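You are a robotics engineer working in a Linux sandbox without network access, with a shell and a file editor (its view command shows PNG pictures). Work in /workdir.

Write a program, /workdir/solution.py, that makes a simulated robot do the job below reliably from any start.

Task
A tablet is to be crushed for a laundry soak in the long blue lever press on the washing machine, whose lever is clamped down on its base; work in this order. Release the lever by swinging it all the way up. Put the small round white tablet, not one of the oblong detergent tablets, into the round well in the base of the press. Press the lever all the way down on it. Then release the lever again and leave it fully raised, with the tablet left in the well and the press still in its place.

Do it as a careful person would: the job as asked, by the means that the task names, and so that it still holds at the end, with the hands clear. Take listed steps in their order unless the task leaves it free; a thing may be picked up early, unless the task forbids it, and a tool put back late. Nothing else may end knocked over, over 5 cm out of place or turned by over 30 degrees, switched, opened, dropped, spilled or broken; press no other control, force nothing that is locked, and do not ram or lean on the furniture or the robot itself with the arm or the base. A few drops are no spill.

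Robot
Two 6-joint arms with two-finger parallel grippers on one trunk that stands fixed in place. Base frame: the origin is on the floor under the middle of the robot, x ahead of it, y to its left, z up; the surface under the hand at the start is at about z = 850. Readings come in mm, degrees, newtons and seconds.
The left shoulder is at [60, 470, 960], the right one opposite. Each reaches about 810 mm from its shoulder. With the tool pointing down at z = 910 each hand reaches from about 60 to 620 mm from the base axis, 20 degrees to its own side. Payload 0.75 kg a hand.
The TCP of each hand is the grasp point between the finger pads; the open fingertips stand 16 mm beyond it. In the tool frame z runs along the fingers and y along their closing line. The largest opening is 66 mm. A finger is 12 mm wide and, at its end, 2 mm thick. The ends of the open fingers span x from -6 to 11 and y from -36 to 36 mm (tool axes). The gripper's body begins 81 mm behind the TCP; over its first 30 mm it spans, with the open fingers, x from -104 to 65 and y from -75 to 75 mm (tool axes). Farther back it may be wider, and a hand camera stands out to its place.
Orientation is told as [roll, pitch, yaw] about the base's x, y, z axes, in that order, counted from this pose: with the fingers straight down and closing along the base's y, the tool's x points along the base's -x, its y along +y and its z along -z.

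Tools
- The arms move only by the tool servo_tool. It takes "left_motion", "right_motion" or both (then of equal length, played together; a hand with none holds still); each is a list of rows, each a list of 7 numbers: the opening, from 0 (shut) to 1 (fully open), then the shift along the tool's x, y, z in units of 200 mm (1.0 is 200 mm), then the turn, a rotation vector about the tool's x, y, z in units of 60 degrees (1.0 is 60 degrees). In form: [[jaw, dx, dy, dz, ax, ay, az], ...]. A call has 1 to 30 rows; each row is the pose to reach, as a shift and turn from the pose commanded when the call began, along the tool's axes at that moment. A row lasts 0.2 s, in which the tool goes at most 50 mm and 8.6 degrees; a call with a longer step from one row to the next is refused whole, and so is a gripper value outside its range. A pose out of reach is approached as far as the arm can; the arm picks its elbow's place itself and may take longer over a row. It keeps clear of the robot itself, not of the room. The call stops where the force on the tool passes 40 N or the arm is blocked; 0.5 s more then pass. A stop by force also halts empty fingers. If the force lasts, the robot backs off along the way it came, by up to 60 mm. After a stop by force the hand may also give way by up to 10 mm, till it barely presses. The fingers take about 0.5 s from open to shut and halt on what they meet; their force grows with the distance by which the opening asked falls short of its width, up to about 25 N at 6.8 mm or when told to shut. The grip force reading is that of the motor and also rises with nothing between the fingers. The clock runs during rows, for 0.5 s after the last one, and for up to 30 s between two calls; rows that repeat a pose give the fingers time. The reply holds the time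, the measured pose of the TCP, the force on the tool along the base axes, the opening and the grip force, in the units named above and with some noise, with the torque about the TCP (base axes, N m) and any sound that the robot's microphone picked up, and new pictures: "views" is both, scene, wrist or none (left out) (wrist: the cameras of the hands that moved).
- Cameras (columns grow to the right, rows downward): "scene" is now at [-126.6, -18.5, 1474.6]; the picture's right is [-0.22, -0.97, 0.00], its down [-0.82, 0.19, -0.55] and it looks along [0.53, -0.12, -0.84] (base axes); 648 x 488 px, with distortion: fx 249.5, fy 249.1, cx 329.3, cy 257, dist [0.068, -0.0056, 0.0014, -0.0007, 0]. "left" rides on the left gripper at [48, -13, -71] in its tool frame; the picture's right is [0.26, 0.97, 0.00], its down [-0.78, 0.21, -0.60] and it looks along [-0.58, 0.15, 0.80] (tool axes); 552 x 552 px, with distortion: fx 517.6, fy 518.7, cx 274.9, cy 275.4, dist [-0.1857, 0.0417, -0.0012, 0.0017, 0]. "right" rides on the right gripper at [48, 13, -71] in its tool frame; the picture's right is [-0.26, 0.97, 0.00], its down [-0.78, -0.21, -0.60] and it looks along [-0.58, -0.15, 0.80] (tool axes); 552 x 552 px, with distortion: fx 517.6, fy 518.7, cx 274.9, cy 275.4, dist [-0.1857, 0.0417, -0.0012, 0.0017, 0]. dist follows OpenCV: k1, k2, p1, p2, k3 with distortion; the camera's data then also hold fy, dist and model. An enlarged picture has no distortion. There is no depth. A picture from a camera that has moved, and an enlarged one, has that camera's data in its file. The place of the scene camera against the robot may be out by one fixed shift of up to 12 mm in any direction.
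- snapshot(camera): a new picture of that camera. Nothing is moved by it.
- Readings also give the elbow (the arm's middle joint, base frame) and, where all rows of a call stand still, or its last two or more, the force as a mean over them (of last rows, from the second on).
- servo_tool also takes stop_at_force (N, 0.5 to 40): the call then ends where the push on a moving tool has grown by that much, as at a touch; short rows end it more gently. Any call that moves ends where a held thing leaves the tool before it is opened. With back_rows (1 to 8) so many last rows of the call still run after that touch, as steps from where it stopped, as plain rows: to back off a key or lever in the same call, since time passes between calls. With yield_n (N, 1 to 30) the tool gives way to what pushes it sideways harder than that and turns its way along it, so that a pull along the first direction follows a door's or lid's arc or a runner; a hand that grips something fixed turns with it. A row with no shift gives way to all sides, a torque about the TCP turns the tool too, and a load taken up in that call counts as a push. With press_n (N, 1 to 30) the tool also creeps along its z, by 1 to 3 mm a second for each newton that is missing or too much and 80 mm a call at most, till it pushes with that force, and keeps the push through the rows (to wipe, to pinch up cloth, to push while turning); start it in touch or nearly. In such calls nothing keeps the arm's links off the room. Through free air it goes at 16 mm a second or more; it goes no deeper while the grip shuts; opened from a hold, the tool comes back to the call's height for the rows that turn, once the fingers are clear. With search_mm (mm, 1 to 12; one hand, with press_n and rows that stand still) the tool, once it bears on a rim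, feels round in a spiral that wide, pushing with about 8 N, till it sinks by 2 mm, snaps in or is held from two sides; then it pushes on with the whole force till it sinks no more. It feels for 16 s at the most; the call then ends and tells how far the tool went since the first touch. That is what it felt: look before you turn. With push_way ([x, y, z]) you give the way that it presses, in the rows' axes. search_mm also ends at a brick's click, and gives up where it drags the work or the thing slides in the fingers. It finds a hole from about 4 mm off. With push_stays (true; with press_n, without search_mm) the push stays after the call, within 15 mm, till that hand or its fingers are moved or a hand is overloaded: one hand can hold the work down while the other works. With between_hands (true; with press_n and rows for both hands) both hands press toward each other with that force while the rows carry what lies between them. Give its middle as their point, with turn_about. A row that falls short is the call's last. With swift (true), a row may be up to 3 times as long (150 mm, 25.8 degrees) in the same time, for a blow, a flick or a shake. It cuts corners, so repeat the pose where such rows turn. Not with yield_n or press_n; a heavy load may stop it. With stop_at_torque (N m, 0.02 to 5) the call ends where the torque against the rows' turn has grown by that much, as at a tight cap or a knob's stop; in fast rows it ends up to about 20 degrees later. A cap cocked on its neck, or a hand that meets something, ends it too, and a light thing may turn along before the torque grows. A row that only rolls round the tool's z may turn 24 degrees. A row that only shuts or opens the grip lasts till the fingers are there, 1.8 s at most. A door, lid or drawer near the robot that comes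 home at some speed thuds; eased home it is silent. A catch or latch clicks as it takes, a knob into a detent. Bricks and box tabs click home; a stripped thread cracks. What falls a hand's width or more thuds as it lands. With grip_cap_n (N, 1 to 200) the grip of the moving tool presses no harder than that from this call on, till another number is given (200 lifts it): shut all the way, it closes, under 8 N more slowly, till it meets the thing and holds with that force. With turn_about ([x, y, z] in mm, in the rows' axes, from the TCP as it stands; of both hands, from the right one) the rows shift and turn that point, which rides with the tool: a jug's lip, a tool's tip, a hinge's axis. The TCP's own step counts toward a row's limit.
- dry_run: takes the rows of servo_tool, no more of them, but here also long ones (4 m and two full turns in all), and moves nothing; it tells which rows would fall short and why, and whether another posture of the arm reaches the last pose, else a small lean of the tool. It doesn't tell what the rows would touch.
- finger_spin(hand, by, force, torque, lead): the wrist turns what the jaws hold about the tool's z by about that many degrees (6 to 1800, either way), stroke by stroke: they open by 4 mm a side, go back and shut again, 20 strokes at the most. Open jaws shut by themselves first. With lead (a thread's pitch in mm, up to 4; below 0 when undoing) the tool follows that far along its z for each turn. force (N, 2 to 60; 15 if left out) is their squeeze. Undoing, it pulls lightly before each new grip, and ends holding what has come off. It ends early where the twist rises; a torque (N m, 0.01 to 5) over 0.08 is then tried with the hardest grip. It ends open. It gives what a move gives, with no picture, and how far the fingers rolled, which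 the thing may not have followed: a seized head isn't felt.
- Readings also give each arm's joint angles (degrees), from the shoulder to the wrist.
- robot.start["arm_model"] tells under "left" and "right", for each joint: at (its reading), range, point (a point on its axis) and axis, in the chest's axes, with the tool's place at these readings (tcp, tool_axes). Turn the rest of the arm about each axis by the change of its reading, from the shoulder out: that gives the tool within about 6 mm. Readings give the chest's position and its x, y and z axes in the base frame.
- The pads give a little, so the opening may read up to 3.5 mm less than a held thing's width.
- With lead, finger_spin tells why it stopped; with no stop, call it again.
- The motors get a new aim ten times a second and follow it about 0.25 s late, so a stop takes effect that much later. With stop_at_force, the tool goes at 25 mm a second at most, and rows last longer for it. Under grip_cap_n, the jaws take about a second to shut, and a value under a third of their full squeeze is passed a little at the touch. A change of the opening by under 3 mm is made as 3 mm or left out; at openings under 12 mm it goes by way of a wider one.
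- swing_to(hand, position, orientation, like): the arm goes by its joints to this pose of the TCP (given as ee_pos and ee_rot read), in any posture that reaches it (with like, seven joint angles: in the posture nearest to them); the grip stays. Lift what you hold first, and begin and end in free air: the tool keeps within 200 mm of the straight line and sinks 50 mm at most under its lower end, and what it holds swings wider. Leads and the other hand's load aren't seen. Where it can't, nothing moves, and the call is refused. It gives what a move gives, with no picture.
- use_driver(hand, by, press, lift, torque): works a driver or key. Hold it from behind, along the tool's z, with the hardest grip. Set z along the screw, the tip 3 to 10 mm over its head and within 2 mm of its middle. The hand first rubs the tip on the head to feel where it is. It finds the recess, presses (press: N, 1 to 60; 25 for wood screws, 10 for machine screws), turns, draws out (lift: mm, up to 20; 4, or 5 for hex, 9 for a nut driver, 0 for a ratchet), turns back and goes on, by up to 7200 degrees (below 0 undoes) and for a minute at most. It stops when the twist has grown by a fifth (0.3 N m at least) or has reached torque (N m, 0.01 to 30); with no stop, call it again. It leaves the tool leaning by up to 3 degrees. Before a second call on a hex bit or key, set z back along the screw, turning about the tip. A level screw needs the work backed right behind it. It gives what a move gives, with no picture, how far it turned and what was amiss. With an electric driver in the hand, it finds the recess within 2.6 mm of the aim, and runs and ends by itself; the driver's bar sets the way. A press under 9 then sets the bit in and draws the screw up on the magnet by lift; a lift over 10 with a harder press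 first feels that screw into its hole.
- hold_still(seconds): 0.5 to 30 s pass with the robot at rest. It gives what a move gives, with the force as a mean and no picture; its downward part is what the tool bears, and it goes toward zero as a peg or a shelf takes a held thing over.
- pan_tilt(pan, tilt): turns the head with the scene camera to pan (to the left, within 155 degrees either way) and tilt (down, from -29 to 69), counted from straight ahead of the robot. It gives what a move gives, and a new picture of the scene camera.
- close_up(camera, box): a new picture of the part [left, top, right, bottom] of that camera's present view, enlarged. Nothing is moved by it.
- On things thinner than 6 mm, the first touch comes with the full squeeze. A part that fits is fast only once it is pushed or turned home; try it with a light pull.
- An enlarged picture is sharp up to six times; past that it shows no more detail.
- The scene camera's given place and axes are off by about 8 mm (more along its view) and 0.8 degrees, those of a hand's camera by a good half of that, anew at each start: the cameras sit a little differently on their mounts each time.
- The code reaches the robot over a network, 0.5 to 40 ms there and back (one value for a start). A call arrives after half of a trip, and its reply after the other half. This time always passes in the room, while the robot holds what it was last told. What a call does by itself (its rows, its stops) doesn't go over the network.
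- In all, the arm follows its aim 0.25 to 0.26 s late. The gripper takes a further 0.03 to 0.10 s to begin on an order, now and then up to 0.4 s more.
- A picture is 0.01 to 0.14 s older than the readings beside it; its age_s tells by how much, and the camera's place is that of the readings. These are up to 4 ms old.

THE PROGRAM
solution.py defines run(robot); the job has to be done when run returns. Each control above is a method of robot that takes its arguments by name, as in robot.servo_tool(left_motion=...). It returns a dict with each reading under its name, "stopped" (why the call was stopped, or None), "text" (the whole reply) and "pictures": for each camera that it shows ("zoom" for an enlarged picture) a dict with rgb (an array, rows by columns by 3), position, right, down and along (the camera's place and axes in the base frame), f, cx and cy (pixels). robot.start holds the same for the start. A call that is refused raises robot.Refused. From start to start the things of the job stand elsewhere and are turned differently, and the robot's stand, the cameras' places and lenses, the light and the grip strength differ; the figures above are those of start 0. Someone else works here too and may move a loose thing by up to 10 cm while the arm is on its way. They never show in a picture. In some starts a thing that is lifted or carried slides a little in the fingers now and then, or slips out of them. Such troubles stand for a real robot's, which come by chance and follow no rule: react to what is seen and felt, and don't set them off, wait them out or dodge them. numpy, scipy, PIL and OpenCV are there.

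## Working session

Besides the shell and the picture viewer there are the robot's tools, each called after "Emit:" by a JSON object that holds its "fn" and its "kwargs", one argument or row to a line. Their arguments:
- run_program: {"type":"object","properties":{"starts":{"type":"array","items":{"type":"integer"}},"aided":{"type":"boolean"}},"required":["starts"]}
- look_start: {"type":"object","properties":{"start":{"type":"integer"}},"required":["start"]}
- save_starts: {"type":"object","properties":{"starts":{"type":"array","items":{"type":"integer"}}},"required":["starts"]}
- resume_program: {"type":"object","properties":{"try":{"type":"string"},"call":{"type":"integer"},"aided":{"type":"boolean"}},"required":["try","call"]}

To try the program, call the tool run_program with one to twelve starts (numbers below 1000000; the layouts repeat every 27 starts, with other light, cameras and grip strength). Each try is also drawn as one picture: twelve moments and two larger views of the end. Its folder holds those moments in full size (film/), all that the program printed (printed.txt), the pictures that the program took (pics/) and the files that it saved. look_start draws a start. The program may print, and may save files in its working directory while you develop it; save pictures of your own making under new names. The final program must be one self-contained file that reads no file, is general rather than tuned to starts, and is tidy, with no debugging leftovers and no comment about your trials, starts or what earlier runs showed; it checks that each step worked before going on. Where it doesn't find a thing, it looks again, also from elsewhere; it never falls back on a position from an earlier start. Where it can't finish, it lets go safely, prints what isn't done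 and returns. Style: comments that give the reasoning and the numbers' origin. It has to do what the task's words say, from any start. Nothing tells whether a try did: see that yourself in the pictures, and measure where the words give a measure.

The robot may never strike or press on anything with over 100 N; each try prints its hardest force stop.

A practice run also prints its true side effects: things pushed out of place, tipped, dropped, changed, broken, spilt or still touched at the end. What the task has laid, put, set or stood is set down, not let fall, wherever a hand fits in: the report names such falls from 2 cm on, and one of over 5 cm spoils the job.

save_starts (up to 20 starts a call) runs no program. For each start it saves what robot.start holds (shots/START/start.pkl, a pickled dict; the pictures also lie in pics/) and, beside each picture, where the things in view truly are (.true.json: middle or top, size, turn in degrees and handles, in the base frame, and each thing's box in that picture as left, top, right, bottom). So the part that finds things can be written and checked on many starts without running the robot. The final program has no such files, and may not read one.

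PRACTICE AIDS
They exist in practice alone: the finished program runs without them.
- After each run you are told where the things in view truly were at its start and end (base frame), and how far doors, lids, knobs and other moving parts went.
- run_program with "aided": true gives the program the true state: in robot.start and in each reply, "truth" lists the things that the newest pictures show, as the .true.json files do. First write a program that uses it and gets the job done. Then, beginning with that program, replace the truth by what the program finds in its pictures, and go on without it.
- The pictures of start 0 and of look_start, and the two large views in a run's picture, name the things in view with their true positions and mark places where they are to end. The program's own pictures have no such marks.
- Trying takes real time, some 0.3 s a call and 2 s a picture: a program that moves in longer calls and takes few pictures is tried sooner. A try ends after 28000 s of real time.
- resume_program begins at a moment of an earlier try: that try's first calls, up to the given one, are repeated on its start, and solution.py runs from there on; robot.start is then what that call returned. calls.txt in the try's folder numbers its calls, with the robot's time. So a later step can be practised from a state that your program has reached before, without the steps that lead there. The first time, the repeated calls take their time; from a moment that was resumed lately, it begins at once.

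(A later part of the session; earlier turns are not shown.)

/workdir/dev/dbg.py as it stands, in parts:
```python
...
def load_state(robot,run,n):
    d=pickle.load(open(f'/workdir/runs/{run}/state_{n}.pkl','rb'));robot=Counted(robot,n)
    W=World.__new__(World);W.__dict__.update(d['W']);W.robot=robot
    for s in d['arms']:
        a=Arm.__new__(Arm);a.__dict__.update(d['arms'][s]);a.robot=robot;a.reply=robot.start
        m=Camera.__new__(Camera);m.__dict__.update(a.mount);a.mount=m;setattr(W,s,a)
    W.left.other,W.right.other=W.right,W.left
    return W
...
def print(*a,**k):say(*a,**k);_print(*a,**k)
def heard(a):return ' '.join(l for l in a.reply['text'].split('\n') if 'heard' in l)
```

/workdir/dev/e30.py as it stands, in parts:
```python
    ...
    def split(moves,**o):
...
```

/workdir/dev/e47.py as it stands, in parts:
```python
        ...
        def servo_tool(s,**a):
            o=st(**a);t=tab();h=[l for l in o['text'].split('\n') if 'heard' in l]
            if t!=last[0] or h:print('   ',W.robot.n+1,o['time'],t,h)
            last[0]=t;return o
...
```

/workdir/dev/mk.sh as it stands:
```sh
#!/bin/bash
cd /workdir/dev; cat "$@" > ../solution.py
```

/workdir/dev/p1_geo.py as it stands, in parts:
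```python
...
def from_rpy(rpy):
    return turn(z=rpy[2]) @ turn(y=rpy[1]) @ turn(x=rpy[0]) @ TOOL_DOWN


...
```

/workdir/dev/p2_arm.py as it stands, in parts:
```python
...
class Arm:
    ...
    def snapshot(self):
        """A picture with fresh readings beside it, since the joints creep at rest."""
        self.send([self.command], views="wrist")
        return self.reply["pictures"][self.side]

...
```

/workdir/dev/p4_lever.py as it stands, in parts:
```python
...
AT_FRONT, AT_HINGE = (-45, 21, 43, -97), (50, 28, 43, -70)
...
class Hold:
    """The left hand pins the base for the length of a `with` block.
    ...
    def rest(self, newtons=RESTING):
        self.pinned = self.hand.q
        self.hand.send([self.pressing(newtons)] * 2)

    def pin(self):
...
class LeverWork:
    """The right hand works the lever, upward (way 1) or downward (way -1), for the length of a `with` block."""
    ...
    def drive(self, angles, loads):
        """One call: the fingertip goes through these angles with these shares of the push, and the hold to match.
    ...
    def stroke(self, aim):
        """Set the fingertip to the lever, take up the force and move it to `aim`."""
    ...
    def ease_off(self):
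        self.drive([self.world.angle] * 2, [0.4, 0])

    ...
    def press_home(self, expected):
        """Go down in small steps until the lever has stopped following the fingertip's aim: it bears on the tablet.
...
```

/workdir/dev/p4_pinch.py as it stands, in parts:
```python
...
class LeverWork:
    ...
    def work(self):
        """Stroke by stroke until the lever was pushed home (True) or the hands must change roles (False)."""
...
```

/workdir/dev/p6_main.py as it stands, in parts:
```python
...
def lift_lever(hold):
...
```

Emit:
{"fn": "resume_program", "kwargs": {
  "try": "093_start33",
  "call": 104,
  "aided": true
}}

```text
start 33: the program ran to its end; ended at 301 s after 79 calls; force stops 0; side effects: none; picture: runs/098_start33/film.png
truly, at the start (base frame, mm): crusher lever middle [437.0, -8.0, 885.0], turned to 0.0 degrees (shut -100.0, open 0.0); tablet middle [430.0, -128.0, 879.0], turned 90.0 degrees; pill crusher top [470.0, -8.0, 863.0], turned -90.0 degrees; gall soap bar middle [430.0, -128.0, 863.0], turned 90.0 degrees; button middle [450.0, 92.0, 852.0], turned 90.0 degrees; pill crusher middle [440.0, -8.0, 872.0], turned -90.0 degrees; washing machine program dial middle [299.0, -115.0, 776.0], turned to -0.0 degrees (shut 0.0, open 315.0); washing machine soap drawer middle [390.0, 66.0, 770.0], slid to 0.0 (shut 0.0, open 200.0); washing machine power button middle [307.0, -270.0, 760.0], slid to -0.0 (shut 0.0, open 2.0); sponge middle [500.0, -330.0, 866.0]; dosing cup middle [600.0, 132.0, 880.0], turned 90.0 degrees; tumble dryer start button middle [287.0, 255.0, 760.0], slid to -0.0 (shut 0.0, open 2.0); bottle cap middle [700.0, 12.0, 1063.0], turned -90.0 degrees
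truly, at the end (base frame, mm): crusher lever middle [532.0, 0.0, 968.0], turned to -99.9 degrees (shut -100.0, open 0.0); tablet middle [462.0, 2.0, 869.0], turned 92.0 degrees; pill crusher top [468.0, 1.0, 863.0], turned -91.0 degrees; button middle [450.0, 92.0, 852.0], turned 90.0 degrees; pill crusher middle [438.0, 1.0, 872.0], turned -91.0 degrees; gall soap bar middle [432.0, -127.0, 863.0], turned 90.0 degrees; washing machine soap drawer middle [390.0, 66.0, 770.0], slid to 0.0 (shut 0.0, open 200.0); dosing cup middle [600.0, 132.0, 880.0], turned 90.0 degrees; washing machine program dial middle [299.0, -115.0, 776.0], turned to -0.0 degrees (shut 0.0, open 315.0); cleaning cloth middle [468.0, 352.0, 853.0], its own corners [[579.0, 238.0, 854.0], [584.0, 455.0, 853.0], [364.0, 462.0, 854.0], [359.0, 244.0, 853.0]], 100% lying open; laundry liquid bottle middle [700.0, 12.0, 959.0], turned -90.0 degrees; bottle cap middle [700.0, 12.0, 1063.0], turned -90.0 degrees; sponge middle [500.0, -330.0, 866.0]; tablet tub middle [720.0, -208.0, 872.0], turned 90.0 degrees; washer tap middle [833.0, -50.0, 1020.0], turned to 90.0 degrees (shut 0.0, open 90.0); face cloth middle [728.0, 352.0, 853.0], its own corners [[827.0, 248.0, 853.0], [833.0, 446.0, 854.0], [634.0, 452.0, 854.0], [628.0, 255.0, 854.0]], 100% lying open
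truly, parts that move: crusher lever turns from -100 (shut) to 0 (open) degrees: 0 at the start, -100 to 0 on the way, -99.9 at the end; washing machine program dial turns from 0 (shut) to 315 (open) degrees: -0 at the start, -0 to -0 on the way, -0 at the end; washing machine soap drawer slides from 0 (shut) to 200 (open) mm: 0 at the start, 0 to 0 on the way, 0 at the end; washing machine power button slides from 0 (shut) to 2 (open) mm: -0 at the start, -0 to -0 on the way, -0 at the end; tumble dryer start button slides from 0 (shut) to 2 (open) mm: -0 at the start, -0 to -0 on the way, -0 at the end; washing machine start button slides from 0 (shut) to 2 (open) mm: -0 at the start, -0 to -0 on the way, -0 at the end; washer tap turns from 0 (shut) to 90 (open) degrees: 90 at the start, 90 to 90 on the way, 90 at the end
start 145.2 (([464.0, -8.0, 869.0], 0), [([440.0, -10.0], 3.0)])
pinned 168.4 (([465.0, -10.0, 869.0], 0), [([442.0, -13.0], 4.0)])
drag [10, 0] 179.9 (([474.0, -9.0, 869.0], 0), [([451.0, -12.0], 4.0)])
drag [-20, 0] 191.7 (([454.0, -7.0, 869.0], 0), [([431.0, -10.0], 4.0)])
drag [20, 0] 203.6 (([475.0, -9.0, 869.0], 0), [([451.0, -11.0], 4.0)])
drag [-10, 15] 215.3 (([465.0, 3.0, 869.0], 0), [([441.0, 2.0], 0.0)])
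drag [0, -15] 227.1 (([467.0, -7.0, 869.0], 0), [([444.0, -10.0], 5.0)])
jerk 300.7 (([462.0, 2.0, 869.0], 0), [([438.0, 1.0], -1.0)])
```

```bash
cd /workdir/dev; cat > h55.py <<'E'

def tabs(robot):
    for c in ('right','left','scene'):
        o=robot.snapshot(camera=c)
        s=[(t['centre'],t['tilt']) for t in o['truth'] if t['name']=='tablet']
        if s:return s[0],[(t['centre'][:2],t['yaw']+90) if 'yaw' in t else t['now'] for t in o['truth'] if t['name'] in('pill crusher','crusher lever') and 'centre' in t]
    return None,None
def watch(robot,tag,secs):
    for s in secs:
        t=robot.hold_still(seconds=s)['time'];r=tabs(robot)
        if r[0] and r[0][0][2]<0:print(tag,t,'GONE',r[1]);return True
    print(tag,t,r)
def mv(robot,side,d,n,jaw):
    R=from_rpy(robot.hold_still(seconds=.5)[side+'_ee_rot'])
    return robot.servo_tool(**{side+'_motion':[[jaw,*(np.array(d)*k/n@R/200),0,0,0] for k in range(1,n+1)]})
E
cat > e55.py <<'E'
def run(robot):
    robot.servo_tool(right_motion=[[1,0,0,-.1*k,0,0,0] for k in range(1,7)])
    robot.servo_tool(right_motion=[[1,.15*k,0,0,0,0,0] for k in range(1,7)])
    if watch(robot,'pinned',[1,5,10,20]):return
    mv(robot,'left',[0,0,45],15,0)
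    if watch(robot,'lifted',[.5,1,2,5,10,20,30]):return
    mv(robot,'left',[0,80,60],10,0)
    if watch(robot,'away',[.5,1,2,5,10,20,30]):return
E
./mk.sh p1_geo.py h55.py e55.py
```

```text
(no output)
```

Emit:
{"fn": "resume_program", "kwargs": {
  "try": "093_start33",
  "call": 206,
  "aided": true
}}

```text
start 33: the program ran to its end; ended at 400 s after 38 calls; force stops 0; side effects: none; picture: runs/099_start33/film.png
truly, at the start (base frame, mm): crusher lever middle [437.0, -8.0, 885.0], turned to 0.0 degrees (shut -100.0, open 0.0); tablet middle [430.0, -128.0, 879.0], turned 90.0 degrees; pill crusher top [470.0, -8.0, 863.0], turned -90.0 degrees; gall soap bar middle [430.0, -128.0, 863.0], turned 90.0 degrees; button middle [450.0, 92.0, 852.0], turned 90.0 degrees; pill crusher middle [440.0, -8.0, 872.0], turned -90.0 degrees; washing machine program dial middle [299.0, -115.0, 776.0], turned to -0.0 degrees (shut 0.0, open 315.0); washing machine soap drawer middle [390.0, 66.0, 770.0], slid to 0.0 (shut 0.0, open 200.0); washing machine power button middle [307.0, -270.0, 760.0], slid to -0.0 (shut 0.0, open 2.0); sponge middle [500.0, -330.0, 866.0]; dosing cup middle [600.0, 132.0, 880.0], turned 90.0 degrees; tumble dryer start button middle [287.0, 255.0, 760.0], slid to -0.0 (shut 0.0, open 2.0); bottle cap middle [700.0, 12.0, 1063.0], turned -90.0 degrees
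truly, at the end (base frame, mm): crusher lever middle [449.0, 0.0, 963.0], turned to -69.7 degrees (shut -100.0, open 0.0); pill crusher top [429.0, 3.0, 863.0], turned -97.0 degrees; button middle [450.0, 92.0, 852.0], turned 90.0 degrees; pill crusher middle [399.0, 6.0, 872.0], turned -97.0 degrees; washing machine soap drawer middle [390.0, 66.0, 770.0], slid to 0.0 (shut 0.0, open 200.0); gall soap bar middle [432.0, -127.0, 863.0], turned 90.0 degrees; dosing cup middle [600.0, 132.0, 880.0], turned 90.0 degrees; washing machine program dial middle [299.0, -115.0, 776.0], turned to -0.0 degrees (shut 0.0, open 315.0); cleaning cloth middle [468.0, 352.0, 853.0], its own corners [[579.0, 238.0, 854.0], [584.0, 455.0, 853.0], [364.0, 462.0, 854.0], [359.0, 244.0, 853.0]], 100% lying open; laundry liquid bottle middle [700.0, 12.0, 959.0], turned -90.0 degrees; bottle cap middle [700.0, 12.0, 1063.0], turned -90.0 degrees; tablet tub middle [720.0, -208.0, 872.0], turned 90.0 degrees; spray bottle trigger middle [807.0, -271.0, 1075.0], turned to -0.0 degrees (shut 0.0, open 20.0)
truly, parts that move: crusher lever turns from -100 (shut) to 0 (open) degrees: 0 at the start, -71.7 to 0 on the way, -69.7 at the end; washing machine program dial turns from 0 (shut) to 315 (open) degrees: -0 at the start, -0 to -0 on the way, -0 at the end; washing machine soap drawer slides from 0 (shut) to 200 (open) mm: 0 at the start, 0 to 0 on the way, 0 at the end; washing machine power button slides from 0 (shut) to 2 (open) mm: -0 at the start, -0 to -0 on the way, -0 at the end; tumble dryer start button slides from 0 (shut) to 2 (open) mm: -0 at the start, -0 to -0 on the way, -0 at the end; washer tap turns from 0 (shut) to 90 (open) degrees: 90 at the start, 90 to 90 on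 the way, 90 at the end; spray bottle trigger turns from 0 (shut) to 20 (open) degrees: -0 at the start, -0 to -0 on the way, -0 at the end
pinned 318.8 (([451.0, -17.0, 869.0], 0), [-71.1, ([428.0, -18.0], 2.0)])
lifted 395.5 (([432.0, -11.0, 869.0], 0), [-69.7, ([409.0, -13.0], 1.0)])
away 400.1 GONE [-69.7, ([399.0, 6.0], -7.0)]
```

```bash
cd /workdir/dev; cat > e56.py <<'E'
def run(robot):
    if watch(robot,'at once',[.5]):return
    if watch(robot,'lifted',[1,2,5,10,20]):return
    for i in range(8):
        o=mv(robot,'left',[0,15,20],3,0)
        if watch(robot,f'away {o["left_ee_pos"]} {o["right_ee_pos"]}',[.5,3]):return
    if watch(robot,'far',[5,10,30,30]):return
E
./mk.sh p1_geo.py h55.py e56.py
```

```text
(no output)
```

Emit:
{"fn": "resume_program", "kwargs": {
  "try": "093_start33",
  "call": 249,
  "aided": true
}}

```text
start 33: the program ran to its end; ended at 494 s after 120 calls; force stops 1, the hardest at 40 N; side effects: none; picture: runs/100_start33/film.png
truly, at the start (base frame, mm): crusher lever middle [437.0, -8.0, 885.0], turned to 0.0 degrees (shut -100.0, open 0.0); tablet middle [430.0, -128.0, 879.0], turned 90.0 degrees; pill crusher top [470.0, -8.0, 863.0], turned -90.0 degrees; gall soap bar middle [430.0, -128.0, 863.0], turned 90.0 degrees; button middle [450.0, 92.0, 852.0], turned 90.0 degrees; pill crusher middle [440.0, -8.0, 872.0], turned -90.0 degrees; washing machine program dial middle [299.0, -115.0, 776.0], turned to -0.0 degrees (shut 0.0, open 315.0); washing machine soap drawer middle [390.0, 66.0, 770.0], slid to 0.0 (shut 0.0, open 200.0); washing machine power button middle [307.0, -270.0, 760.0], slid to -0.0 (shut 0.0, open 2.0); sponge middle [500.0, -330.0, 866.0]; dosing cup middle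 [600.0, 132.0, 880.0], turned 90.0 degrees; tumble dryer start button middle [287.0, 255.0, 760.0], slid to -0.0 (shut 0.0, open 2.0); bottle cap middle [700.0, 12.0, 1063.0], turned -90.0 degrees
truly, at the end (base frame, mm): crusher lever middle [534.0, 2.0, 968.0], turned to -100.0 degrees (shut -100.0, open 0.0); pill crusher top [471.0, -6.0, 863.0], turned -83.0 degrees; gall soap bar middle [432.0, -127.0, 863.0], turned 90.0 degrees; button middle [450.0, 92.0, 852.0], turned 90.0 degrees; sponge middle [500.0, -330.0, 866.0]; pill crusher middle [441.0, -10.0, 872.0], turned -83.0 degrees; washing machine soap drawer middle [390.0, 66.0, 770.0], slid to 0.0 (shut 0.0, open 200.0); dosing cup middle [600.0, 132.0, 880.0], turned 90.0 degrees; washing machine program dial middle [299.0, -115.0, 776.0], turned to -0.0 degrees (shut 0.0, open 315.0); cleaning cloth middle [468.0, 352.0, 853.0], its own corners [[579.0, 238.0, 854.0], [584.0, 455.0, 853.0], [364.0, 462.0, 854.0], [359.0, 244.0, 853.0]], 100% lying open; bottle cap middle [700.0, 12.0, 1063.0], turned -90.0 degrees; laundry liquid bottle middle [700.0, 12.0, 959.0], turned -90.0 degrees; tablet tub middle [720.0, -208.0, 872.0], turned 90.0 degrees; detergent tablet middle [741.0, -238.0, 861.0], turned 90.0 degrees; detergent tablet middle [741.0, -178.0, 861.0], turned 96.0 degrees; spray bottle trigger middle [807.0, -271.0, 1075.0], turned to -0.0 degrees (shut 0.0, open 20.0)
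truly, parts that move: crusher lever turns from -100 (shut) to 0 (open) degrees: 0 at the start, -100 to 0 on the way, -100 at the end; washing machine program dial turns from 0 (shut) to 315 (open) degrees: -0 at the start, -0 to -0 on the way, -0 at the end; washing machine soap drawer slides from 0 (shut) to 200 (open) mm: 0 at the start, 0 to 0 on the way, 0 at the end; washing machine power button slides from 0 (shut) to 2 (open) mm: -0 at the start, -0 to -0 on the way, -0 at the end; tumble dryer start button slides from 0 (shut) to 2 (open) mm: -0 at the start, -0 to -0 on the way, -0 at the end; washer tap turns from 0 (shut) to 90 (open) degrees: 90 at the start, 90 to 90 on the way, 90 at the end; spray bottle trigger turns from 0 (shut) to 20 (open) degrees: -0 at the start, -0 to -0 on the way, -0 at the end
at once 322.0 (None, None)
lifted 362.7 (None, None)
away [353.9, 24.5, 889.1] [384.5, -210.9, 1054.4] 369.5 (None, None)
away [353.4, 38.8, 910.3] [384.4, -211.0, 1054.8] 376.2 (None, None)
away [354.3, 53.8, 931.3] [384.3, -211.1, 1055.1] 382.9 (None, None)
away [353.9, 68.9, 951.4] [384.2, -211.0, 1055.4] 389.7 (None, None)
away [353.8, 84.0, 971.4] [384.1, -211.1, 1055.6] 396.4 (None, None)
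away [353.6, 99.5, 992.2] [384.1, -211.1, 1055.8] 403.1 (None, None)
away [352.7, 115.5, 1010.2] [384.0, -211.2, 1056.1] 409.9 (None, None)
away [351.7, 131.6, 1028.0] [384.0, -211.2, 1056.3] 416.6 (None, None)
far 493.9 (None, None)
```

```bash
cd /workdir; ls runs/093_start33/pics | grep png | sed -n '52,75p' | tr '\n' ' '; python - <<'E'
import glob,numpy as np,cv2
from PIL import Image
fs=sorted(glob.glob('runs/093_start33/pics/*_scene.png'))
fs=[f for f in fs if 230<int(f.split('/')[-1][:3])<285]
print([f.split('/')[-1][:3] for f in fs])
ims=[cv2.resize(np.array(Image.open(f).convert('RGB'))[235:315,285:365],(400,400),interpolation=cv2.INTER_CUBIC) for f in fs[-4:]]
s=cv2.resize(np.array(Image.open('runs/093_start33/fit_22_s.jpg'))[120:320,130:330],(400,400),interpolation=cv2.INTER_CUBIC)
Image.fromarray(np.hstack(ims[:3]+[s])).save('/tmp/a.png')
E
```

```text
211_scene.png 213_scene.png 215_scene.png 220_right.png 221_scene.png 223_right.png 225_right.png 231_scene.png 235_scene.png 249_scene.png 267_scene.png 272_right.png 273_scene.png 276_scene.png 286_right.png 287_right.png 288_scene.png 296_scene.png 297_zoom.png 298_zoom.png 300_right.png 301_scene.png 304_right.png 305_right.png ['231', '235', '249', '267', '273', '276']
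```

View /tmp/a.png

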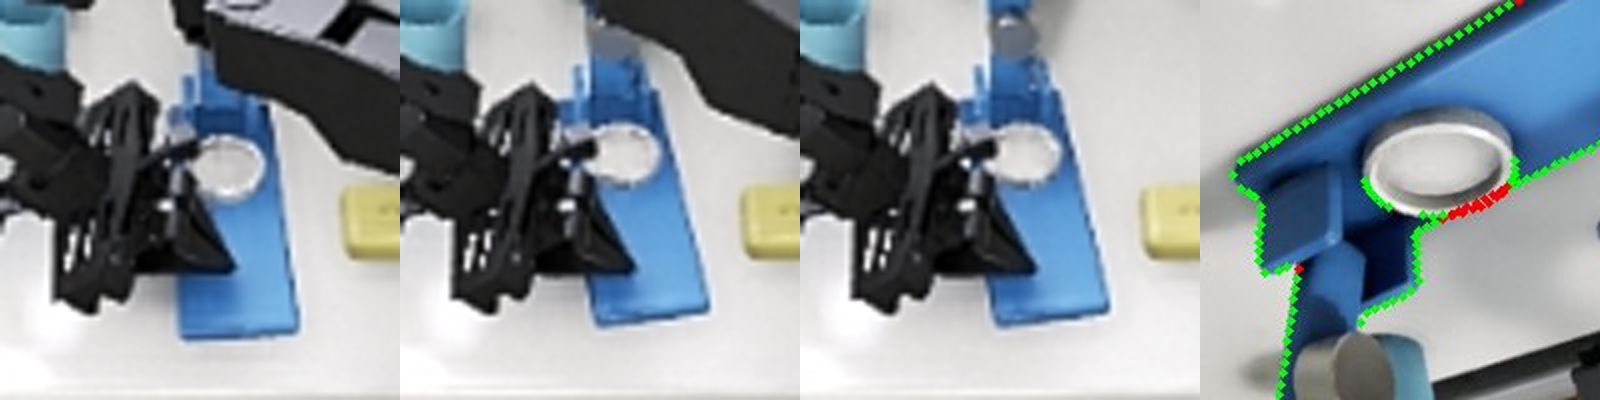

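```bash
cd /workdir/dev; cat > e57.py <<'E'

def run(robot):
    W=load_state(robot,'093_start33',104);L=W.left
    h=Hold(W,(-55,2,43,-97));h.pin();h.rest(14)
    R=from_rpy(L.reply['left_ee_rot'])
    for amp,n in ((6,2),(12,2),(20,2),(20,1),(20,1),(28,1),(28,1),(28,1)):
        seq=([amp*k/n for k in range(1,n+1)]+[amp*k/n for k in range(n-1,-1,-1)])
        seq=((seq+[-v for v in seq])*8)[:24]
        o=robot.servo_tool(left_motion=[[0,*(np.array([v,0,0])@R/200),0,0,0] for v in seq])
        if watch(robot,f'shake {amp} {n} {o["stopped"]}',[.5,3]):return
E
./mk.sh p1_geo.py p2_arm.py p3_press.py p4_lever.py p5_tablet.py p6_main.py dbg.py h55.py e57.py
```

```text
(no output)
```

Emit:
{"fn": "resume_program", "kwargs": {
  "try": "093_start33",
  "call": 104,
  "aided": true
}}

```text
start 33: the program ran to its end; ended at 234 s after 52 calls; force stops 0; side effects: pill crusher is still touched; picture: runs/101_start33/film.png
truly, at the start (base frame, mm): crusher lever middle [437.0, -8.0, 885.0], turned to 0.0 degrees (shut -100.0, open 0.0); tablet middle [430.0, -128.0, 879.0], turned 90.0 degrees; pill crusher top [470.0, -8.0, 863.0], turned -90.0 degrees; gall soap bar middle [430.0, -128.0, 863.0], turned 90.0 degrees; button middle [450.0, 92.0, 852.0], turned 90.0 degrees; pill crusher middle [440.0, -8.0, 872.0], turned -90.0 degrees; washing machine program dial middle [299.0, -115.0, 776.0], turned to -0.0 degrees (shut 0.0, open 315.0); washing machine soap drawer middle [390.0, 66.0, 770.0], slid to 0.0 (shut 0.0, open 200.0); washing machine power button middle [307.0, -270.0, 760.0], slid to -0.0 (shut 0.0, open 2.0); sponge middle [500.0, -330.0, 866.0]; dosing cup middle [600.0, 132.0, 880.0], turned 90.0 degrees; tumble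 dryer start button middle [287.0, 255.0, 760.0], slid to -0.0 (shut 0.0, open 2.0); bottle cap middle [700.0, 12.0, 1063.0], turned -90.0 degrees
truly, at the end (base frame, mm): crusher lever middle [529.0, -9.0, 968.0], turned to -100.0 degrees (shut -100.0, open 0.0); tablet middle [460.0, -13.0, 869.0], turned 98.0 degrees; pill crusher top [465.0, -13.0, 863.0], turned -86.0 degrees; pill crusher middle [436.0, -15.0, 872.0], turned -86.0 degrees; button middle [450.0, 92.0, 852.0], turned 90.0 degrees; washing machine soap drawer middle [390.0, 66.0, 770.0], slid to 0.0 (shut 0.0, open 200.0); gall soap bar middle [432.0, -127.0, 863.0], turned 90.0 degrees; washing machine program dial middle [299.0, -115.0, 776.0], turned to -0.0 degrees (shut 0.0, open 315.0); dosing cup middle [600.0, 132.0, 880.0], turned 90.0 degrees; laundry liquid bottle middle [700.0, 12.0, 959.0], turned -90.0 degrees; bottle cap middle [700.0, 12.0, 1063.0], turned -90.0 degrees; sponge middle [500.0, -330.0, 866.0]; cleaning cloth middle [468.0, 352.0, 853.0], its own corners [[579.0, 238.0, 854.0], [584.0, 455.0, 853.0], [364.0, 462.0, 854.0], [359.0, 244.0, 853.0]], 100% lying open; tablet tub middle [720.0, -208.0, 872.0], turned 90.0 degrees; washer tap middle [833.0, -50.0, 1020.0], turned to 90.0 degrees (shut 0.0, open 90.0)
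truly, parts that move: crusher lever turns from -100 (shut) to 0 (open) degrees: 0 at the start, -100 to 0 on the way, -100 at the end; washing machine program dial turns from 0 (shut) to 315 (open) degrees: -0 at the start, -0 to -0 on the way, -0 at the end; washing machine soap drawer slides from 0 (shut) to 200 (open) mm: 0 at the start, 0 to 0 on the way, 0 at the end; washing machine power button slides from 0 (shut) to 2 (open) mm: -0 at the start, -0 to -0 on the way, -0 at the end; tumble dryer start button slides from 0 (shut) to 2 (open) mm: -0 at the start, -0 to -0 on the way, -0 at the end; washer tap turns from 0 (shut) to 90 (open) degrees: 90 at the start, 90 to 90 on the way, 90 at the end
shake 6 2 None 165.1 (([465.0, -10.0, 869.0], 0), [-100.0, ([441.0, -12.0], 4.0)])
shake 12 2 None 175.0 (([463.0, -10.0, 869.0], 0), [-99.7, ([439.0, -12.0], 4.0)])
shake 20 2 None 184.9 (([459.0, -11.0, 869.0], 0), [-99.6, ([435.0, -13.0], 4.0)])
shake 20 1 None 194.8 (([461.0, -10.0, 869.0], 0), [-99.7, ([437.0, -12.0], 4.0)])
shake 20 1 None 204.7 (([462.0, -10.0, 869.0], 0), [-99.8, ([437.0, -12.0], 4.0)])
shake 28 1 None 214.5 (([459.0, -12.0, 869.0], 0), [-100.0, ([435.0, -14.0], 4.0)])
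shake 28 1 None 224.4 (([459.0, -12.0, 869.0], 0), [-100.0, ([435.0, -14.0], 4.0)])
shake 28 1 None 234.2 (([460.0, -13.0, 869.0], 0), [-100.0, ([436.0, -15.0], 4.0)])
```

```bash
cd /workdir/dev; ls ../runs/093_start34/state*; grep -A16 "^\[14" ../runs/093_start34/log.txt | tail -16 | cut -c1-120; cat > e58.py <<'E'

def lev(robot):
    return [t['now'] for t in robot.snapshot(camera='scene')['truth'] if t['name']=='crusher lever']
def run(robot):
    import glob
    W=load_state(robot,RUN,N)
    for extra,wait in LEVELS:
        with Hold(W,AT_FRONT) as hold:
            with LeverWork(hold,-1) as work:
                aim=min(19,W.angle-1);work.stroke(aim);trail=W.angle-aim if aim>15 else trail0
                while W.angle-aim<trail+extra:
                    if aim>9:trail=min(trail,W.angle-aim)
                    aim-=2 if W.angle>14 else .35
                    work.drive([aim]*2,[1,1])
                    if heard(W.right):print(heard(W.right))
                trail0=trail
                a=lev(robot)
                if wait:robot.hold_still(seconds=wait)
                print('level',extra,'aim',round(aim,1),'felt',round(W.angle,2),'trail',round(trail,2),a,lev(robot),tabs(robot)[0])
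                work.ease_off()
            if watch(robot,' pinned',[1,4]):return
        if watch(robot,' free',[1,4,10]):return
RUN,LEVELS='093_start34',[(1.2,0),(1.2,20),(1.8,0),(2.4,0),(3.0,0),(3.6,0)]
E
echo "N=$(ls ../runs/093_start34/state* | sed 's/.*_\([0-9]*\).pkl/\1/' | sort -n | sed -n 4p)" >> e58.py; tail -1 e58.py
./mk.sh p1_geo.py p2_arm.py p3_press.py p4_lever.py p5_tablet.py p6_main.py dbg.py h55.py e58.py
```

```text
../runs/093_start34/state_106.pkl
../runs/093_start34/state_14.pkl
../runs/093_start34/state_151.pkl
../runs/093_start34/state_243.pkl
../runs/093_start34/state_67.pkl
>38.0 felt 35.98 f3000 H[-0.1 -0.1 -0.3] F20,27 L-36.0 P440,33/0 
>72.0 felt 71.10 f3532 H[ 0.1 -0.3 -0.4] F24,28 L-69.5 P447,33/2 
pin [-54.9   1.5  14. ]
>105.0 felt 103.71 f3770 H[-1.8 -0.1 -0.7] F26,29 L-100.0 P453,31/4 
side view 100.9 [14.6 -5.6] 2.9 L-100.0 P455,27/2
drag [-14.6   5.6] [-15.5   6.6  -0.1] L-100.0 P439,33/1
[67] seek 0.77 [  -2.7 -123.9   16. ]
sight 0.76 [ -17.2 -123.6   29. ] 26.0 T[430.0, -87.0, 879.0]/0
approach [(0, (30, -18)), (0, (30, 20)), (0, (30, -40)), (0, (15, -40)), (0, (35, 45)), (0, (15, 45))]
close 0.78 [-0.5  0.   3. ]
down 4 [0.8 0.1 1.9] [-0.9  0.1 10.7]
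grip 16.9 8.9 [ 0.9 -0.1  2.4]
carry 16.9 T[433.0, -85.0, 887.0]/1
carry 16.9 T[465.0, 40.0, 882.0]/1
down 4 [-0.6  0.2  0.6] [2.8 4.  9.6]
seat 0.67 [23.   0.7 19. ] T[463.0, 34.0, 869.0]/0 L-99.9 P440,34/1
N=151
```

Emit:
{"fn": "resume_program", "kwargs": {
  "try": "093_start34",
  "call": 151,
  "aided": true
}}

```text
start 34: the program ran to its end; ended at 363 s after 114 calls; force stops 0; side effects: tablet broken; picture: runs/102_start34/film.png
truly, at the start (base frame, mm): crusher lever middle [437.0, 33.0, 885.0], turned to 0.0 degrees (shut -100.0, open 0.0); tablet middle [430.0, -87.0, 879.0], turned 90.0 degrees; pill crusher top [470.0, 33.0, 863.0], turned -90.0 degrees; button middle [450.0, 133.0, 852.0], turned 90.0 degrees; pill crusher middle [440.0, 33.0, 872.0], turned -90.0 degrees; gall soap bar middle [430.0, -87.0, 863.0], turned 90.0 degrees; washing machine soap drawer middle [390.0, 116.0, 770.0], slid to 0.0 (shut 0.0, open 200.0); washing machine program dial middle [299.0, -65.0, 776.0], turned to -0.0 degrees (shut 0.0, open 315.0); sponge middle [500.0, -280.0, 866.0]; washing machine power button middle [307.0, -220.0, 760.0], slid to -0.0 (shut 0.0, open 2.0); tumble dryer start button middle [287.0, 305.0, 760.0], slid to -0.0 (shut 0.0, open 2.0); dosing cup middle [600.0, 173.0, 880.0], turned 90.0 degrees; bottle cap middle [700.0, 53.0, 1063.0], turned -90.0 degrees
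truly, at the end (base frame, mm): crusher lever middle [438.0, 32.0, 897.0], turned to -7.8 degrees (shut -100.0, open 0.0); tablet middle [-10723.0, 58796.0, -59997.0], turned 98.0 degrees; pill crusher top [470.0, 32.0, 863.0], turned -89.0 degrees; button middle [450.0, 133.0, 852.0], turned 90.0 degrees; gall soap bar middle [433.0, -86.0, 863.0], turned 90.0 degrees; pill crusher middle [440.0, 32.0, 872.0], turned -89.0 degrees; dosing cup middle [600.0, 173.0, 880.0], turned 90.0 degrees; washing machine soap drawer middle [390.0, 116.0, 770.0], slid to 0.0 (shut 0.0, open 200.0); sponge middle [500.0, -280.0, 866.0]; cleaning cloth middle [468.0, 402.0, 853.0], its own corners [[579.0, 288.0, 854.0], [584.0, 505.0, 853.0], [364.0, 512.0, 854.0], [359.0, 294.0, 853.0]], 100% lying open; washing machine program dial middle [299.0, -65.0, 776.0], turned to -0.0 degrees (shut 0.0, open 315.0); tumble dryer power button middle [287.0, 410.0, 760.0], slid to -0.0 (shut 0.0, open 2.0); laundry liquid bottle middle [700.0, 53.0, 959.0], turned -90.0 degrees; bottle cap middle [700.0, 53.0, 1063.0], turned -90.0 degrees; tablet tub middle [720.0, -167.0, 872.0], turned 90.0 degrees; face cloth middle [727.0, 402.0, 853.0], its own corners [[827.0, 299.0, 853.0], [832.0, 496.0, 854.0], [634.0, 502.0, 854.0], [628.0, 305.0, 854.0]], 100% lying open
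truly, parts that move: crusher lever turns from -100 (shut) to 0 (open) degrees: 0 at the start, -100 to 0 on the way, -7.8 at the end; washing machine soap drawer slides from 0 (shut) to 200 (open) mm: 0 at the start, 0 to 0 on the way, 0 at the end; washing machine program dial turns from 0 (shut) to 315 (open) degrees: -0 at the start, -0 to -0 on the way, -0 at the end; washing machine power button slides from 0 (shut) to 2 (open) mm: -0 at the start, -0 to -0 on the way, -0 at the end; tumble dryer start button slides from 0 (shut) to 2 (open) mm: -0 at the start, -0 to -0 on the way, -0 at the end; tumble dryer power button slides from 0 (shut) to 2 (open) mm: -0 at the start, -0 to -0 on the way, -0 at the end; spray bottle trigger turns from 0 (shut) to 20 (open) degrees: -0 at the start, -0 to -0 on the way, -0 at the end; washing machine start button slides from 0 (shut) to 2 (open) mm: -0 at the start, -0 to -0 on the way, -0 at the end
level 1.2 aim 7.2 felt 9.34 trail 0.87 [-8.6] [-8.6] ([463.0, 32.0, 869.0], 3)
 pinned 271.2 (([462.0, 32.0, 869.0], 0), [-8.8, ([440.0, 32.0], 1.0)])
 free 292.9 (([462.0, 32.0, 869.0], 1), [-8.8, ([440.0, 32.0], 1.0)])
level 1.2 aim 6.8 felt 9.04 trail 0.87 [-8.3] [-7.5] ([-10723.0, 58796.0, -59997.0], 4)
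 pinned 357.7 GONE [-7.8, ([440.0, 32.0], 1.0)]
```

```bash
cd /workdir/dev; cat > e59.py <<'E'

def run(robot):
    W=load_state(robot,'093_start33',141)
    with Hold(W,AT_FRONT) as hold:
        with LeverWork(hold,-1) as work:
            work.stroke(13);work.ease_off()
    if watch(robot,'13 deg, free',[1,4,10]):return
    with Hold(W,AT_FRONT) as hold:
        with LeverWork(hold,-1) as work:
            work.press_home(8.8)
        if watch(robot,'pressed, pinned',[1,4]):return
    if watch(robot,'pressed, free',[1,4,10]):return
    with Hold(W,AT_FRONT) as hold:
        lift_lever(hold)
        if watch(robot,'raised, pinned',[1,4]):return
    if watch(robot,'raised, free',[1,4,10,30]):return
E
./mk.sh p1_geo.py p2_arm.py p3_press.py p4_lever.py p5_tablet.py p6_main.py dbg.py h55.py e59.py
```

```text
(no output)
```

Emit:
{"fn": "resume_program", "kwargs": {
  "try": "093_start33",
  "call": 141,
  "aided": true
}}

```text
start 33: the program ran to its end; ended at 319 s after 78 calls; force stops 0; side effects: tablet broken; picture: runs/103_start33/film.png
truly, at the start (base frame, mm): crusher lever middle [437.0, -8.0, 885.0], turned to 0.0 degrees (shut -100.0, open 0.0); tablet middle [430.0, -128.0, 879.0], turned 90.0 degrees; pill crusher top [470.0, -8.0, 863.0], turned -90.0 degrees; gall soap bar middle [430.0, -128.0, 863.0], turned 90.0 degrees; button middle [450.0, 92.0, 852.0], turned 90.0 degrees; pill crusher middle [440.0, -8.0, 872.0], turned -90.0 degrees; washing machine program dial middle [299.0, -115.0, 776.0], turned to -0.0 degrees (shut 0.0, open 315.0); washing machine soap drawer middle [390.0, 66.0, 770.0], slid to 0.0 (shut 0.0, open 200.0); washing machine power button middle [307.0, -270.0, 760.0], slid to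 -0.0 (shut 0.0, open 2.0); sponge middle [500.0, -330.0, 866.0]; dosing cup middle [600.0, 132.0, 880.0], turned 90.0 degrees; tumble dryer start button middle [287.0, 255.0, 760.0], slid to -0.0 (shut 0.0, open 2.0); bottle cap middle [700.0, 12.0, 1063.0], turned -90.0 degrees
truly, at the end (base frame, mm): crusher lever middle [442.0, -13.0, 899.0], turned to -9.5 degrees (shut -100.0, open 0.0); tablet middle [-10700.0, 58750.0, -59997.0], turned 97.0 degrees; pill crusher top [474.0, -11.0, 863.0], turned -87.0 degrees; button middle [450.0, 92.0, 852.0], turned 90.0 degrees; gall soap bar middle [432.0, -127.0, 863.0], turned 90.0 degrees; pill crusher middle [444.0, -13.0, 872.0], turned -87.0 degrees; dosing cup middle [600.0, 132.0, 880.0], turned 90.0 degrees; washing machine soap drawer middle [390.0, 66.0, 770.0], slid to 0.0 (shut 0.0, open 200.0); sponge middle [500.0, -330.0, 866.0]; cleaning cloth middle [468.0, 352.0, 853.0], its own corners [[579.0, 238.0, 854.0], [584.0, 455.0, 853.0], [364.0, 462.0, 854.0], [359.0, 244.0, 853.0]], 100% lying open; washing machine program dial middle [299.0, -115.0, 776.0], turned to -0.0 degrees (shut 0.0, open 315.0); laundry liquid bottle middle [700.0, 12.0, 959.0], turned -90.0 degrees; bottle cap middle [700.0, 12.0, 1063.0], turned -90.0 degrees; tablet tub middle [720.0, -208.0, 872.0], turned 90.0 degrees; detergent tablet middle [741.0, -238.0, 861.0], turned 90.0 degrees; detergent tablet middle [741.0, -178.0, 861.0], turned 96.0 degrees
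truly, parts that move: crusher lever turns from -100 (shut) to 0 (open) degrees: 0 at the start, -100 to 0 on the way, -9.5 at the end; washing machine program dial turns from 0 (shut) to 315 (open) degrees: -0 at the start, -0 to -0 on the way, -0 at the end; washing machine soap drawer slides from 0 (shut) to 200 (open) mm: 0 at the start, 0 to 0 on the way, 0 at the end; washing machine power button slides from 0 (shut) to 2 (open) mm: -0 at the start, -0 to -0 on the way, -0 at the end; tumble dryer start button slides from 0 (shut) to 2 (open) mm: -0 at the start, -0 to -0 on the way, -0 at the end; washer tap turns from 0 (shut) to 90 (open) degrees: 90 at the start, 90 to 90 on the way, 90 at the end; spray bottle trigger turns from 0 (shut) to 20 (open) degrees: -0 at the start, -0 to -0 on the way, -0 at the end
13 deg, free 269.0 (([466.0, -9.0, 869.0], 0), [-10.4, ([443.0, -11.0], 2.0)])
pressed, pinned 314.4 GONE [-9.5, ([444.0, -13.0], 3.0)]
```

```bash
cd /workdir/dev; cat > e60.py <<'E'
def run(robot):
    print(robot.start['left_ee_pos'],robot.start['left_wrist_force'])
    if watch(robot,'as is',[.5,1,2,5,10,20]):return
    for i in range(4):
        o=robot.servo_tool(right_motion=[[1,0,-.02*k,0,0,0,0] for k in range(1,3)])
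        if watch(robot,f'right off',[.5,2,5]):return
E
./mk.sh p1_geo.py h55.py e60.py
```

```text
(no output)
```

Emit:
{"fn": "resume_program", "kwargs": {
  "try": "093_start33",
  "call": 211,
  "aided": true
}}

```text
start 33: the program ran to its end; ended at 363 s after 76 calls; force stops 0; side effects: pill crusher is still touched; picture: runs/104_start33/film.png
truly, at the start (base frame, mm): crusher lever middle [437.0, -8.0, 885.0], turned to 0.0 degrees (shut -100.0, open 0.0); tablet middle [430.0, -128.0, 879.0], turned 90.0 degrees; pill crusher top [470.0, -8.0, 863.0], turned -90.0 degrees; gall soap bar middle [430.0, -128.0, 863.0], turned 90.0 degrees; button middle [450.0, 92.0, 852.0], turned 90.0 degrees; pill crusher middle [440.0, -8.0, 872.0], turned -90.0 degrees; washing machine program dial middle [299.0, -115.0, 776.0], turned to -0.0 degrees (shut 0.0, open 315.0); washing machine soap drawer middle [390.0, 66.0, 770.0], slid to 0.0 (shut 0.0, open 200.0); washing machine power button middle [307.0, -270.0, 760.0], slid to -0.0 (shut 0.0, open 2.0); sponge middle [500.0, -330.0, 866.0]; dosing cup middle [600.0, 132.0, 880.0], turned 90.0 degrees; tumble dryer start button middle [287.0, 255.0, 760.0], slid to -0.0 (shut 0.0, open 2.0); bottle cap middle [700.0, 12.0, 1063.0], turned -90.0 degrees
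truly, at the end (base frame, mm): crusher lever middle [498.0, -8.0, 964.0], turned to -71.6 degrees (shut -100.0, open 0.0); pill crusher middle [444.0, -9.0, 872.0], turned -88.0 degrees; washing machine soap drawer middle [390.0, 66.0, 770.0], slid to 0.0 (shut 0.0, open 200.0); gall soap bar middle [432.0, -127.0, 863.0], turned 90.0 degrees; washing machine program dial middle [299.0, -115.0, 776.0], turned to -0.0 degrees (shut 0.0, open 315.0); bottle cap middle [700.0, 12.0, 1063.0], turned -90.0 degrees; laundry liquid bottle middle [700.0, 12.0, 959.0], turned -90.0 degrees; sponge middle [500.0, -330.0, 866.0]; cleaning cloth middle [468.0, 352.0, 853.0], its own corners [[579.0, 238.0, 854.0], [584.0, 455.0, 853.0], [364.0, 462.0, 854.0], [359.0, 244.0, 853.0]], 100% lying open; tablet tub middle [720.0, -208.0, 872.0], turned 90.0 degrees; washer tap middle [833.0, -50.0, 1020.0], turned to 90.0 degrees (shut 0.0, open 90.0); detergent tablet middle [741.0, -178.0, 861.0], turned 96.0 degrees; detergent tablet middle [741.0, -238.0, 861.0], turned 90.0 degrees; spray bottle trigger middle [807.0, -271.0, 1075.0], turned to -0.0 degrees (shut 0.0, open 20.0)
truly, parts that move: crusher lever turns from -100 (shut) to 0 (open) degrees: 0 at the start, -71.7 to 0 on the way, -71.6 at the end; washing machine program dial turns from 0 (shut) to 315 (open) degrees: -0 at the start, -0 to -0 on the way, -0 at the end; washing machine soap drawer slides from 0 (shut) to 200 (open) mm: 0 at the start, 0 to 0 on the way, 0 at the end; washing machine power button slides from 0 (shut) to 2 (open) mm: -0 at the start, -0 to -0 on the way, -0 at the end; tumble dryer start button slides from 0 (shut) to 2 (open) mm: -0 at the start, -0 to -0 on the way, -0 at the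 end; washer tap turns from 0 (shut) to 90 (open) degrees: 90 at the start, 90 to 90 on the way, 90 at the end; spray bottle trigger turns from 0 (shut) to 20 (open) degrees: -0 at the start, -0 to -0 on the way, -0 at the end
[368.6, -0.9, 861.6] [-13.4, 13.3, 1.4]
as is 322.9 (None, None)
right off 333.0 (None, None)
right off 343.2 (None, None)
right off 353.3 (None, None)
right off 363.4 (None, None)
```

```bash
cd /workdir/dev; cat > e60.py <<'E'
def run(robot):
    print(robot.start['time'],robot.start['left_ee_pos'],robot.start['left_wrist_force'],tabs(robot))
    for s in [.5,.5,.5,.5,1,1,2,5,10]:
        t=robot.hold_still(seconds=s)['time'];r=tabs(robot);print(t,r[0])
E
./mk.sh p1_geo.py h55.py e60.py
```

```text
(no output)
```

Emit:
{"fn": "resume_program", "kwargs": {
  "try": "093_start33",
  "call": 220,
  "aided": true
}}

```text
start 33: the program ran to its end; ended at 318 s after 39 calls; force stops 1, the hardest at 40 N; side effects: pill crusher is still touched; picture: runs/105_start33/film.png
truly, at the start (base frame, mm): crusher lever middle [437.0, -8.0, 885.0], turned to 0.0 degrees (shut -100.0, open 0.0); tablet middle [430.0, -128.0, 879.0], turned 90.0 degrees; pill crusher top [470.0, -8.0, 863.0], turned -90.0 degrees; gall soap bar middle [430.0, -128.0, 863.0], turned 90.0 degrees; button middle [450.0, 92.0, 852.0], turned 90.0 degrees; pill crusher middle [440.0, -8.0, 872.0], turned -90.0 degrees; washing machine program dial middle [299.0, -115.0, 776.0], turned to -0.0 degrees (shut 0.0, open 315.0); washing machine soap drawer middle [390.0, 66.0, 770.0], slid to 0.0 (shut 0.0, open 200.0); washing machine power button middle [307.0, -270.0, 760.0], slid to -0.0 (shut 0.0, open 2.0); sponge middle [500.0, -330.0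, 866.0]; dosing cup middle [600.0, 132.0, 880.0], turned 90.0 degrees; tumble dryer start button middle [287.0, 255.0, 760.0], slid to -0.0 (shut 0.0, open 2.0); bottle cap middle [700.0, 12.0, 1063.0], turned -90.0 degrees
truly, at the end (base frame, mm): crusher lever middle [540.0, -6.0, 968.0], turned to -100.0 degrees (shut -100.0, open 0.0); pill crusher top [477.0, -10.0, 863.0], turned -87.0 degrees; pill crusher middle [447.0, -12.0, 872.0], turned -87.0 degrees; washing machine soap drawer middle [390.0, 66.0, 770.0], slid to 0.0 (shut 0.0, open 200.0); gall soap bar middle [432.0, -127.0, 863.0], turned 90.0 degrees; bottle cap middle [700.0, 12.0, 1063.0], turned -90.0 degrees; washing machine program dial middle [299.0, -115.0, 776.0], turned to -0.0 degrees (shut 0.0, open 315.0); laundry liquid bottle middle [700.0, 12.0, 959.0], turned -90.0 degrees; dosing cup middle [600.0, 132.0, 880.0], turned 90.0 degrees; washer tap middle [833.0, -50.0, 1020.0], turned to 90.0 degrees (shut 0.0, open 90.0); sponge middle [500.0, -330.0, 866.0]; detergent tablet middle [741.0, -178.0, 861.0], turned 96.0 degrees; tablet tub middle [720.0, -208.0, 872.0], turned 90.0 degrees; cleaning cloth middle [468.0, 352.0, 853.0], its own corners [[579.0, 238.0, 854.0], [584.0, 455.0, 853.0], [364.0, 462.0, 854.0], [359.0, 244.0, 853.0]], 100% lying open; spray bottle trigger middle [807.0, -271.0, 1075.0], turned to -0.0 degrees (shut 0.0, open 20.0); detergent tablet middle [741.0, -238.0, 861.0], turned 90.0 degrees
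truly, parts that move: crusher lever turns from -100 (shut) to 0 (open) degrees: 0 at the start, -100 to 0 on the way, -100 at the end; washing machine program dial turns from 0 (shut) to 315 (open) degrees: -0 at the start, -0 to -0 on the way, -0 at the end; washing machine soap drawer slides from 0 (shut) to 200 (open) mm: 0 at the start, 0 to 0 on the way, 0 at the end; washing machine power button slides from 0 (shut) to 2 (open) mm: -0 at the start, -0 to -0 on the way, -0 at the end; tumble dryer start button slides from 0 (shut) to 2 (open) mm: -0 at the start, -0 to -0 on the way, -0 at the end; washer tap turns from 0 (shut) to 90 (open) degrees: 90 at the start, 90 to 90 on the way, 90 at the end; spray bottle trigger turns from 0 (shut) to 20 (open) degrees: -0 at the start, -0 to -0 on the way, -0 at the end
291.7 [371.2, -6.6, 859.3] [0.4, -1.6, -0.7] (None, None)
292.8 None
293.8 None
294.9 None
296.0 None
297.6 None
299.1 None
301.7 None
307.2 None
317.8 None
```

```bash
cd /workdir/dev; cat > e60.py <<'E'
from PIL import Image
def run(robot):
    ims=[]
    for s in [0,.5,1,2,5,10]:
        if s:robot.hold_still(seconds=s)
        o=robot.close_up(camera='scene',box=[285,230,365,310]);ims.append(cv2.resize(o['pictures']['zoom']['rgb'],(300,300)))
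        print(s,[t['centre'] for t in o['truth'] if t['name']=='tablet'])
    Image.fromarray(np.hstack(ims)).save('z.png')
E
./mk.sh p1_geo.py h55.py e60.py
```

```text
(no output)
```

Emit:
{"fn": "resume_program", "kwargs": {
  "try": "093_start33",
  "call": 220,
  "aided": true
}}

```text
start 33: the program ran to its end; ended at 313 s after 11 calls; force stops 1, the hardest at 40 N; side effects: pill crusher is still touched; picture: runs/106_start33/film.png
truly, at the start (base frame, mm): crusher lever middle [437.0, -8.0, 885.0], turned to 0.0 degrees (shut -100.0, open 0.0); tablet middle [430.0, -128.0, 879.0], turned 90.0 degrees; pill crusher top [470.0, -8.0, 863.0], turned -90.0 degrees; gall soap bar middle [430.0, -128.0, 863.0], turned 90.0 degrees; button middle [450.0, 92.0, 852.0], turned 90.0 degrees; pill crusher middle [440.0, -8.0, 872.0], turned -90.0 degrees; washing machine program dial middle [299.0, -115.0, 776.0], turned to -0.0 degrees (shut 0.0, open 315.0); washing machine soap drawer middle [390.0, 66.0, 770.0], slid to 0.0 (shut 0.0, open 200.0); washing machine power button middle [307.0, -270.0, 760.0], slid to -0.0 (shut 0.0, open 2.0); sponge middle [500.0, -330.0, 866.0]; dosing cup middle [600.0, 132.0, 880.0], turned 90.0 degrees; tumble dryer start button middle [287.0, 255.0, 760.0], slid to -0.0 (shut 0.0, open 2.0); bottle cap middle [700.0, 12.0, 1063.0], turned -90.0 degrees
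truly, at the end (base frame, mm): crusher lever middle [540.0, -6.0, 968.0], turned to -100.0 degrees (shut -100.0, open 0.0); pill crusher top [477.0, -10.0, 863.0], turned -87.0 degrees; pill crusher middle [447.0, -12.0, 872.0], turned -87.0 degrees; button middle [450.0, 92.0, 852.0], turned 90.0 degrees; washing machine soap drawer middle [390.0, 66.0, 770.0], slid to 0.0 (shut 0.0, open 200.0); gall soap bar middle [432.0, -127.0, 863.0], turned 90.0 degrees; bottle cap middle [700.0, 12.0, 1063.0], turned -90.0 degrees; washing machine program dial middle [299.0, -115.0, 776.0], turned to -0.0 degrees (shut 0.0, open 315.0); laundry liquid bottle middle [700.0, 12.0, 959.0], turned -90.0 degrees; dosing cup middle [600.0, 132.0, 880.0], turned 90.0 degrees; washer tap middle [833.0, -50.0, 1020.0], turned to 90.0 degrees (shut 0.0, open 90.0); sponge middle [500.0, -330.0, 866.0]; detergent tablet middle [741.0, -178.0, 861.0], turned 96.0 degrees; tablet tub middle [720.0, -208.0, 872.0], turned 90.0 degrees; cleaning cloth middle [468.0, 352.0, 853.0], its own corners [[579.0, 238.0, 854.0], [584.0, 455.0, 853.0], [364.0, 462.0, 854.0], [359.0, 244.0, 853.0]], 100% lying open; spray bottle trigger middle [807.0, -271.0, 1075.0], turned to -0.0 degrees (shut 0.0, open 20.0)
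truly, parts that move: crusher lever turns from -100 (shut) to 0 (open) degrees: 0 at the start, -100 to 0 on the way, -100 at the end; washing machine program dial turns from 0 (shut) to 315 (open) degrees: -0 at the start, -0 to -0 on the way, -0 at the end; washing machine soap drawer slides from 0 (shut) to 200 (open) mm: 0 at the start, 0 to 0 on the way, 0 at the end; washing machine power button slides from 0 (shut) to 2 (open) mm: -0 at the start, -0 to -0 on the way, -0 at the end; tumble dryer start button slides from 0 (shut) to 2 (open) mm: -0 at the start, -0 to -0 on the way, -0 at the end; washer tap turns from 0 (shut) to 90 (open) degrees: 90 at the start, 90 to 90 on the way, 90 at the end; spray bottle trigger turns from 0 (shut) to 20 (open) degrees: -0 at the start, -0 to -0 on the way, -0 at the end
0 []
0.5 []
1 []
2 []
5 []
10 []
```

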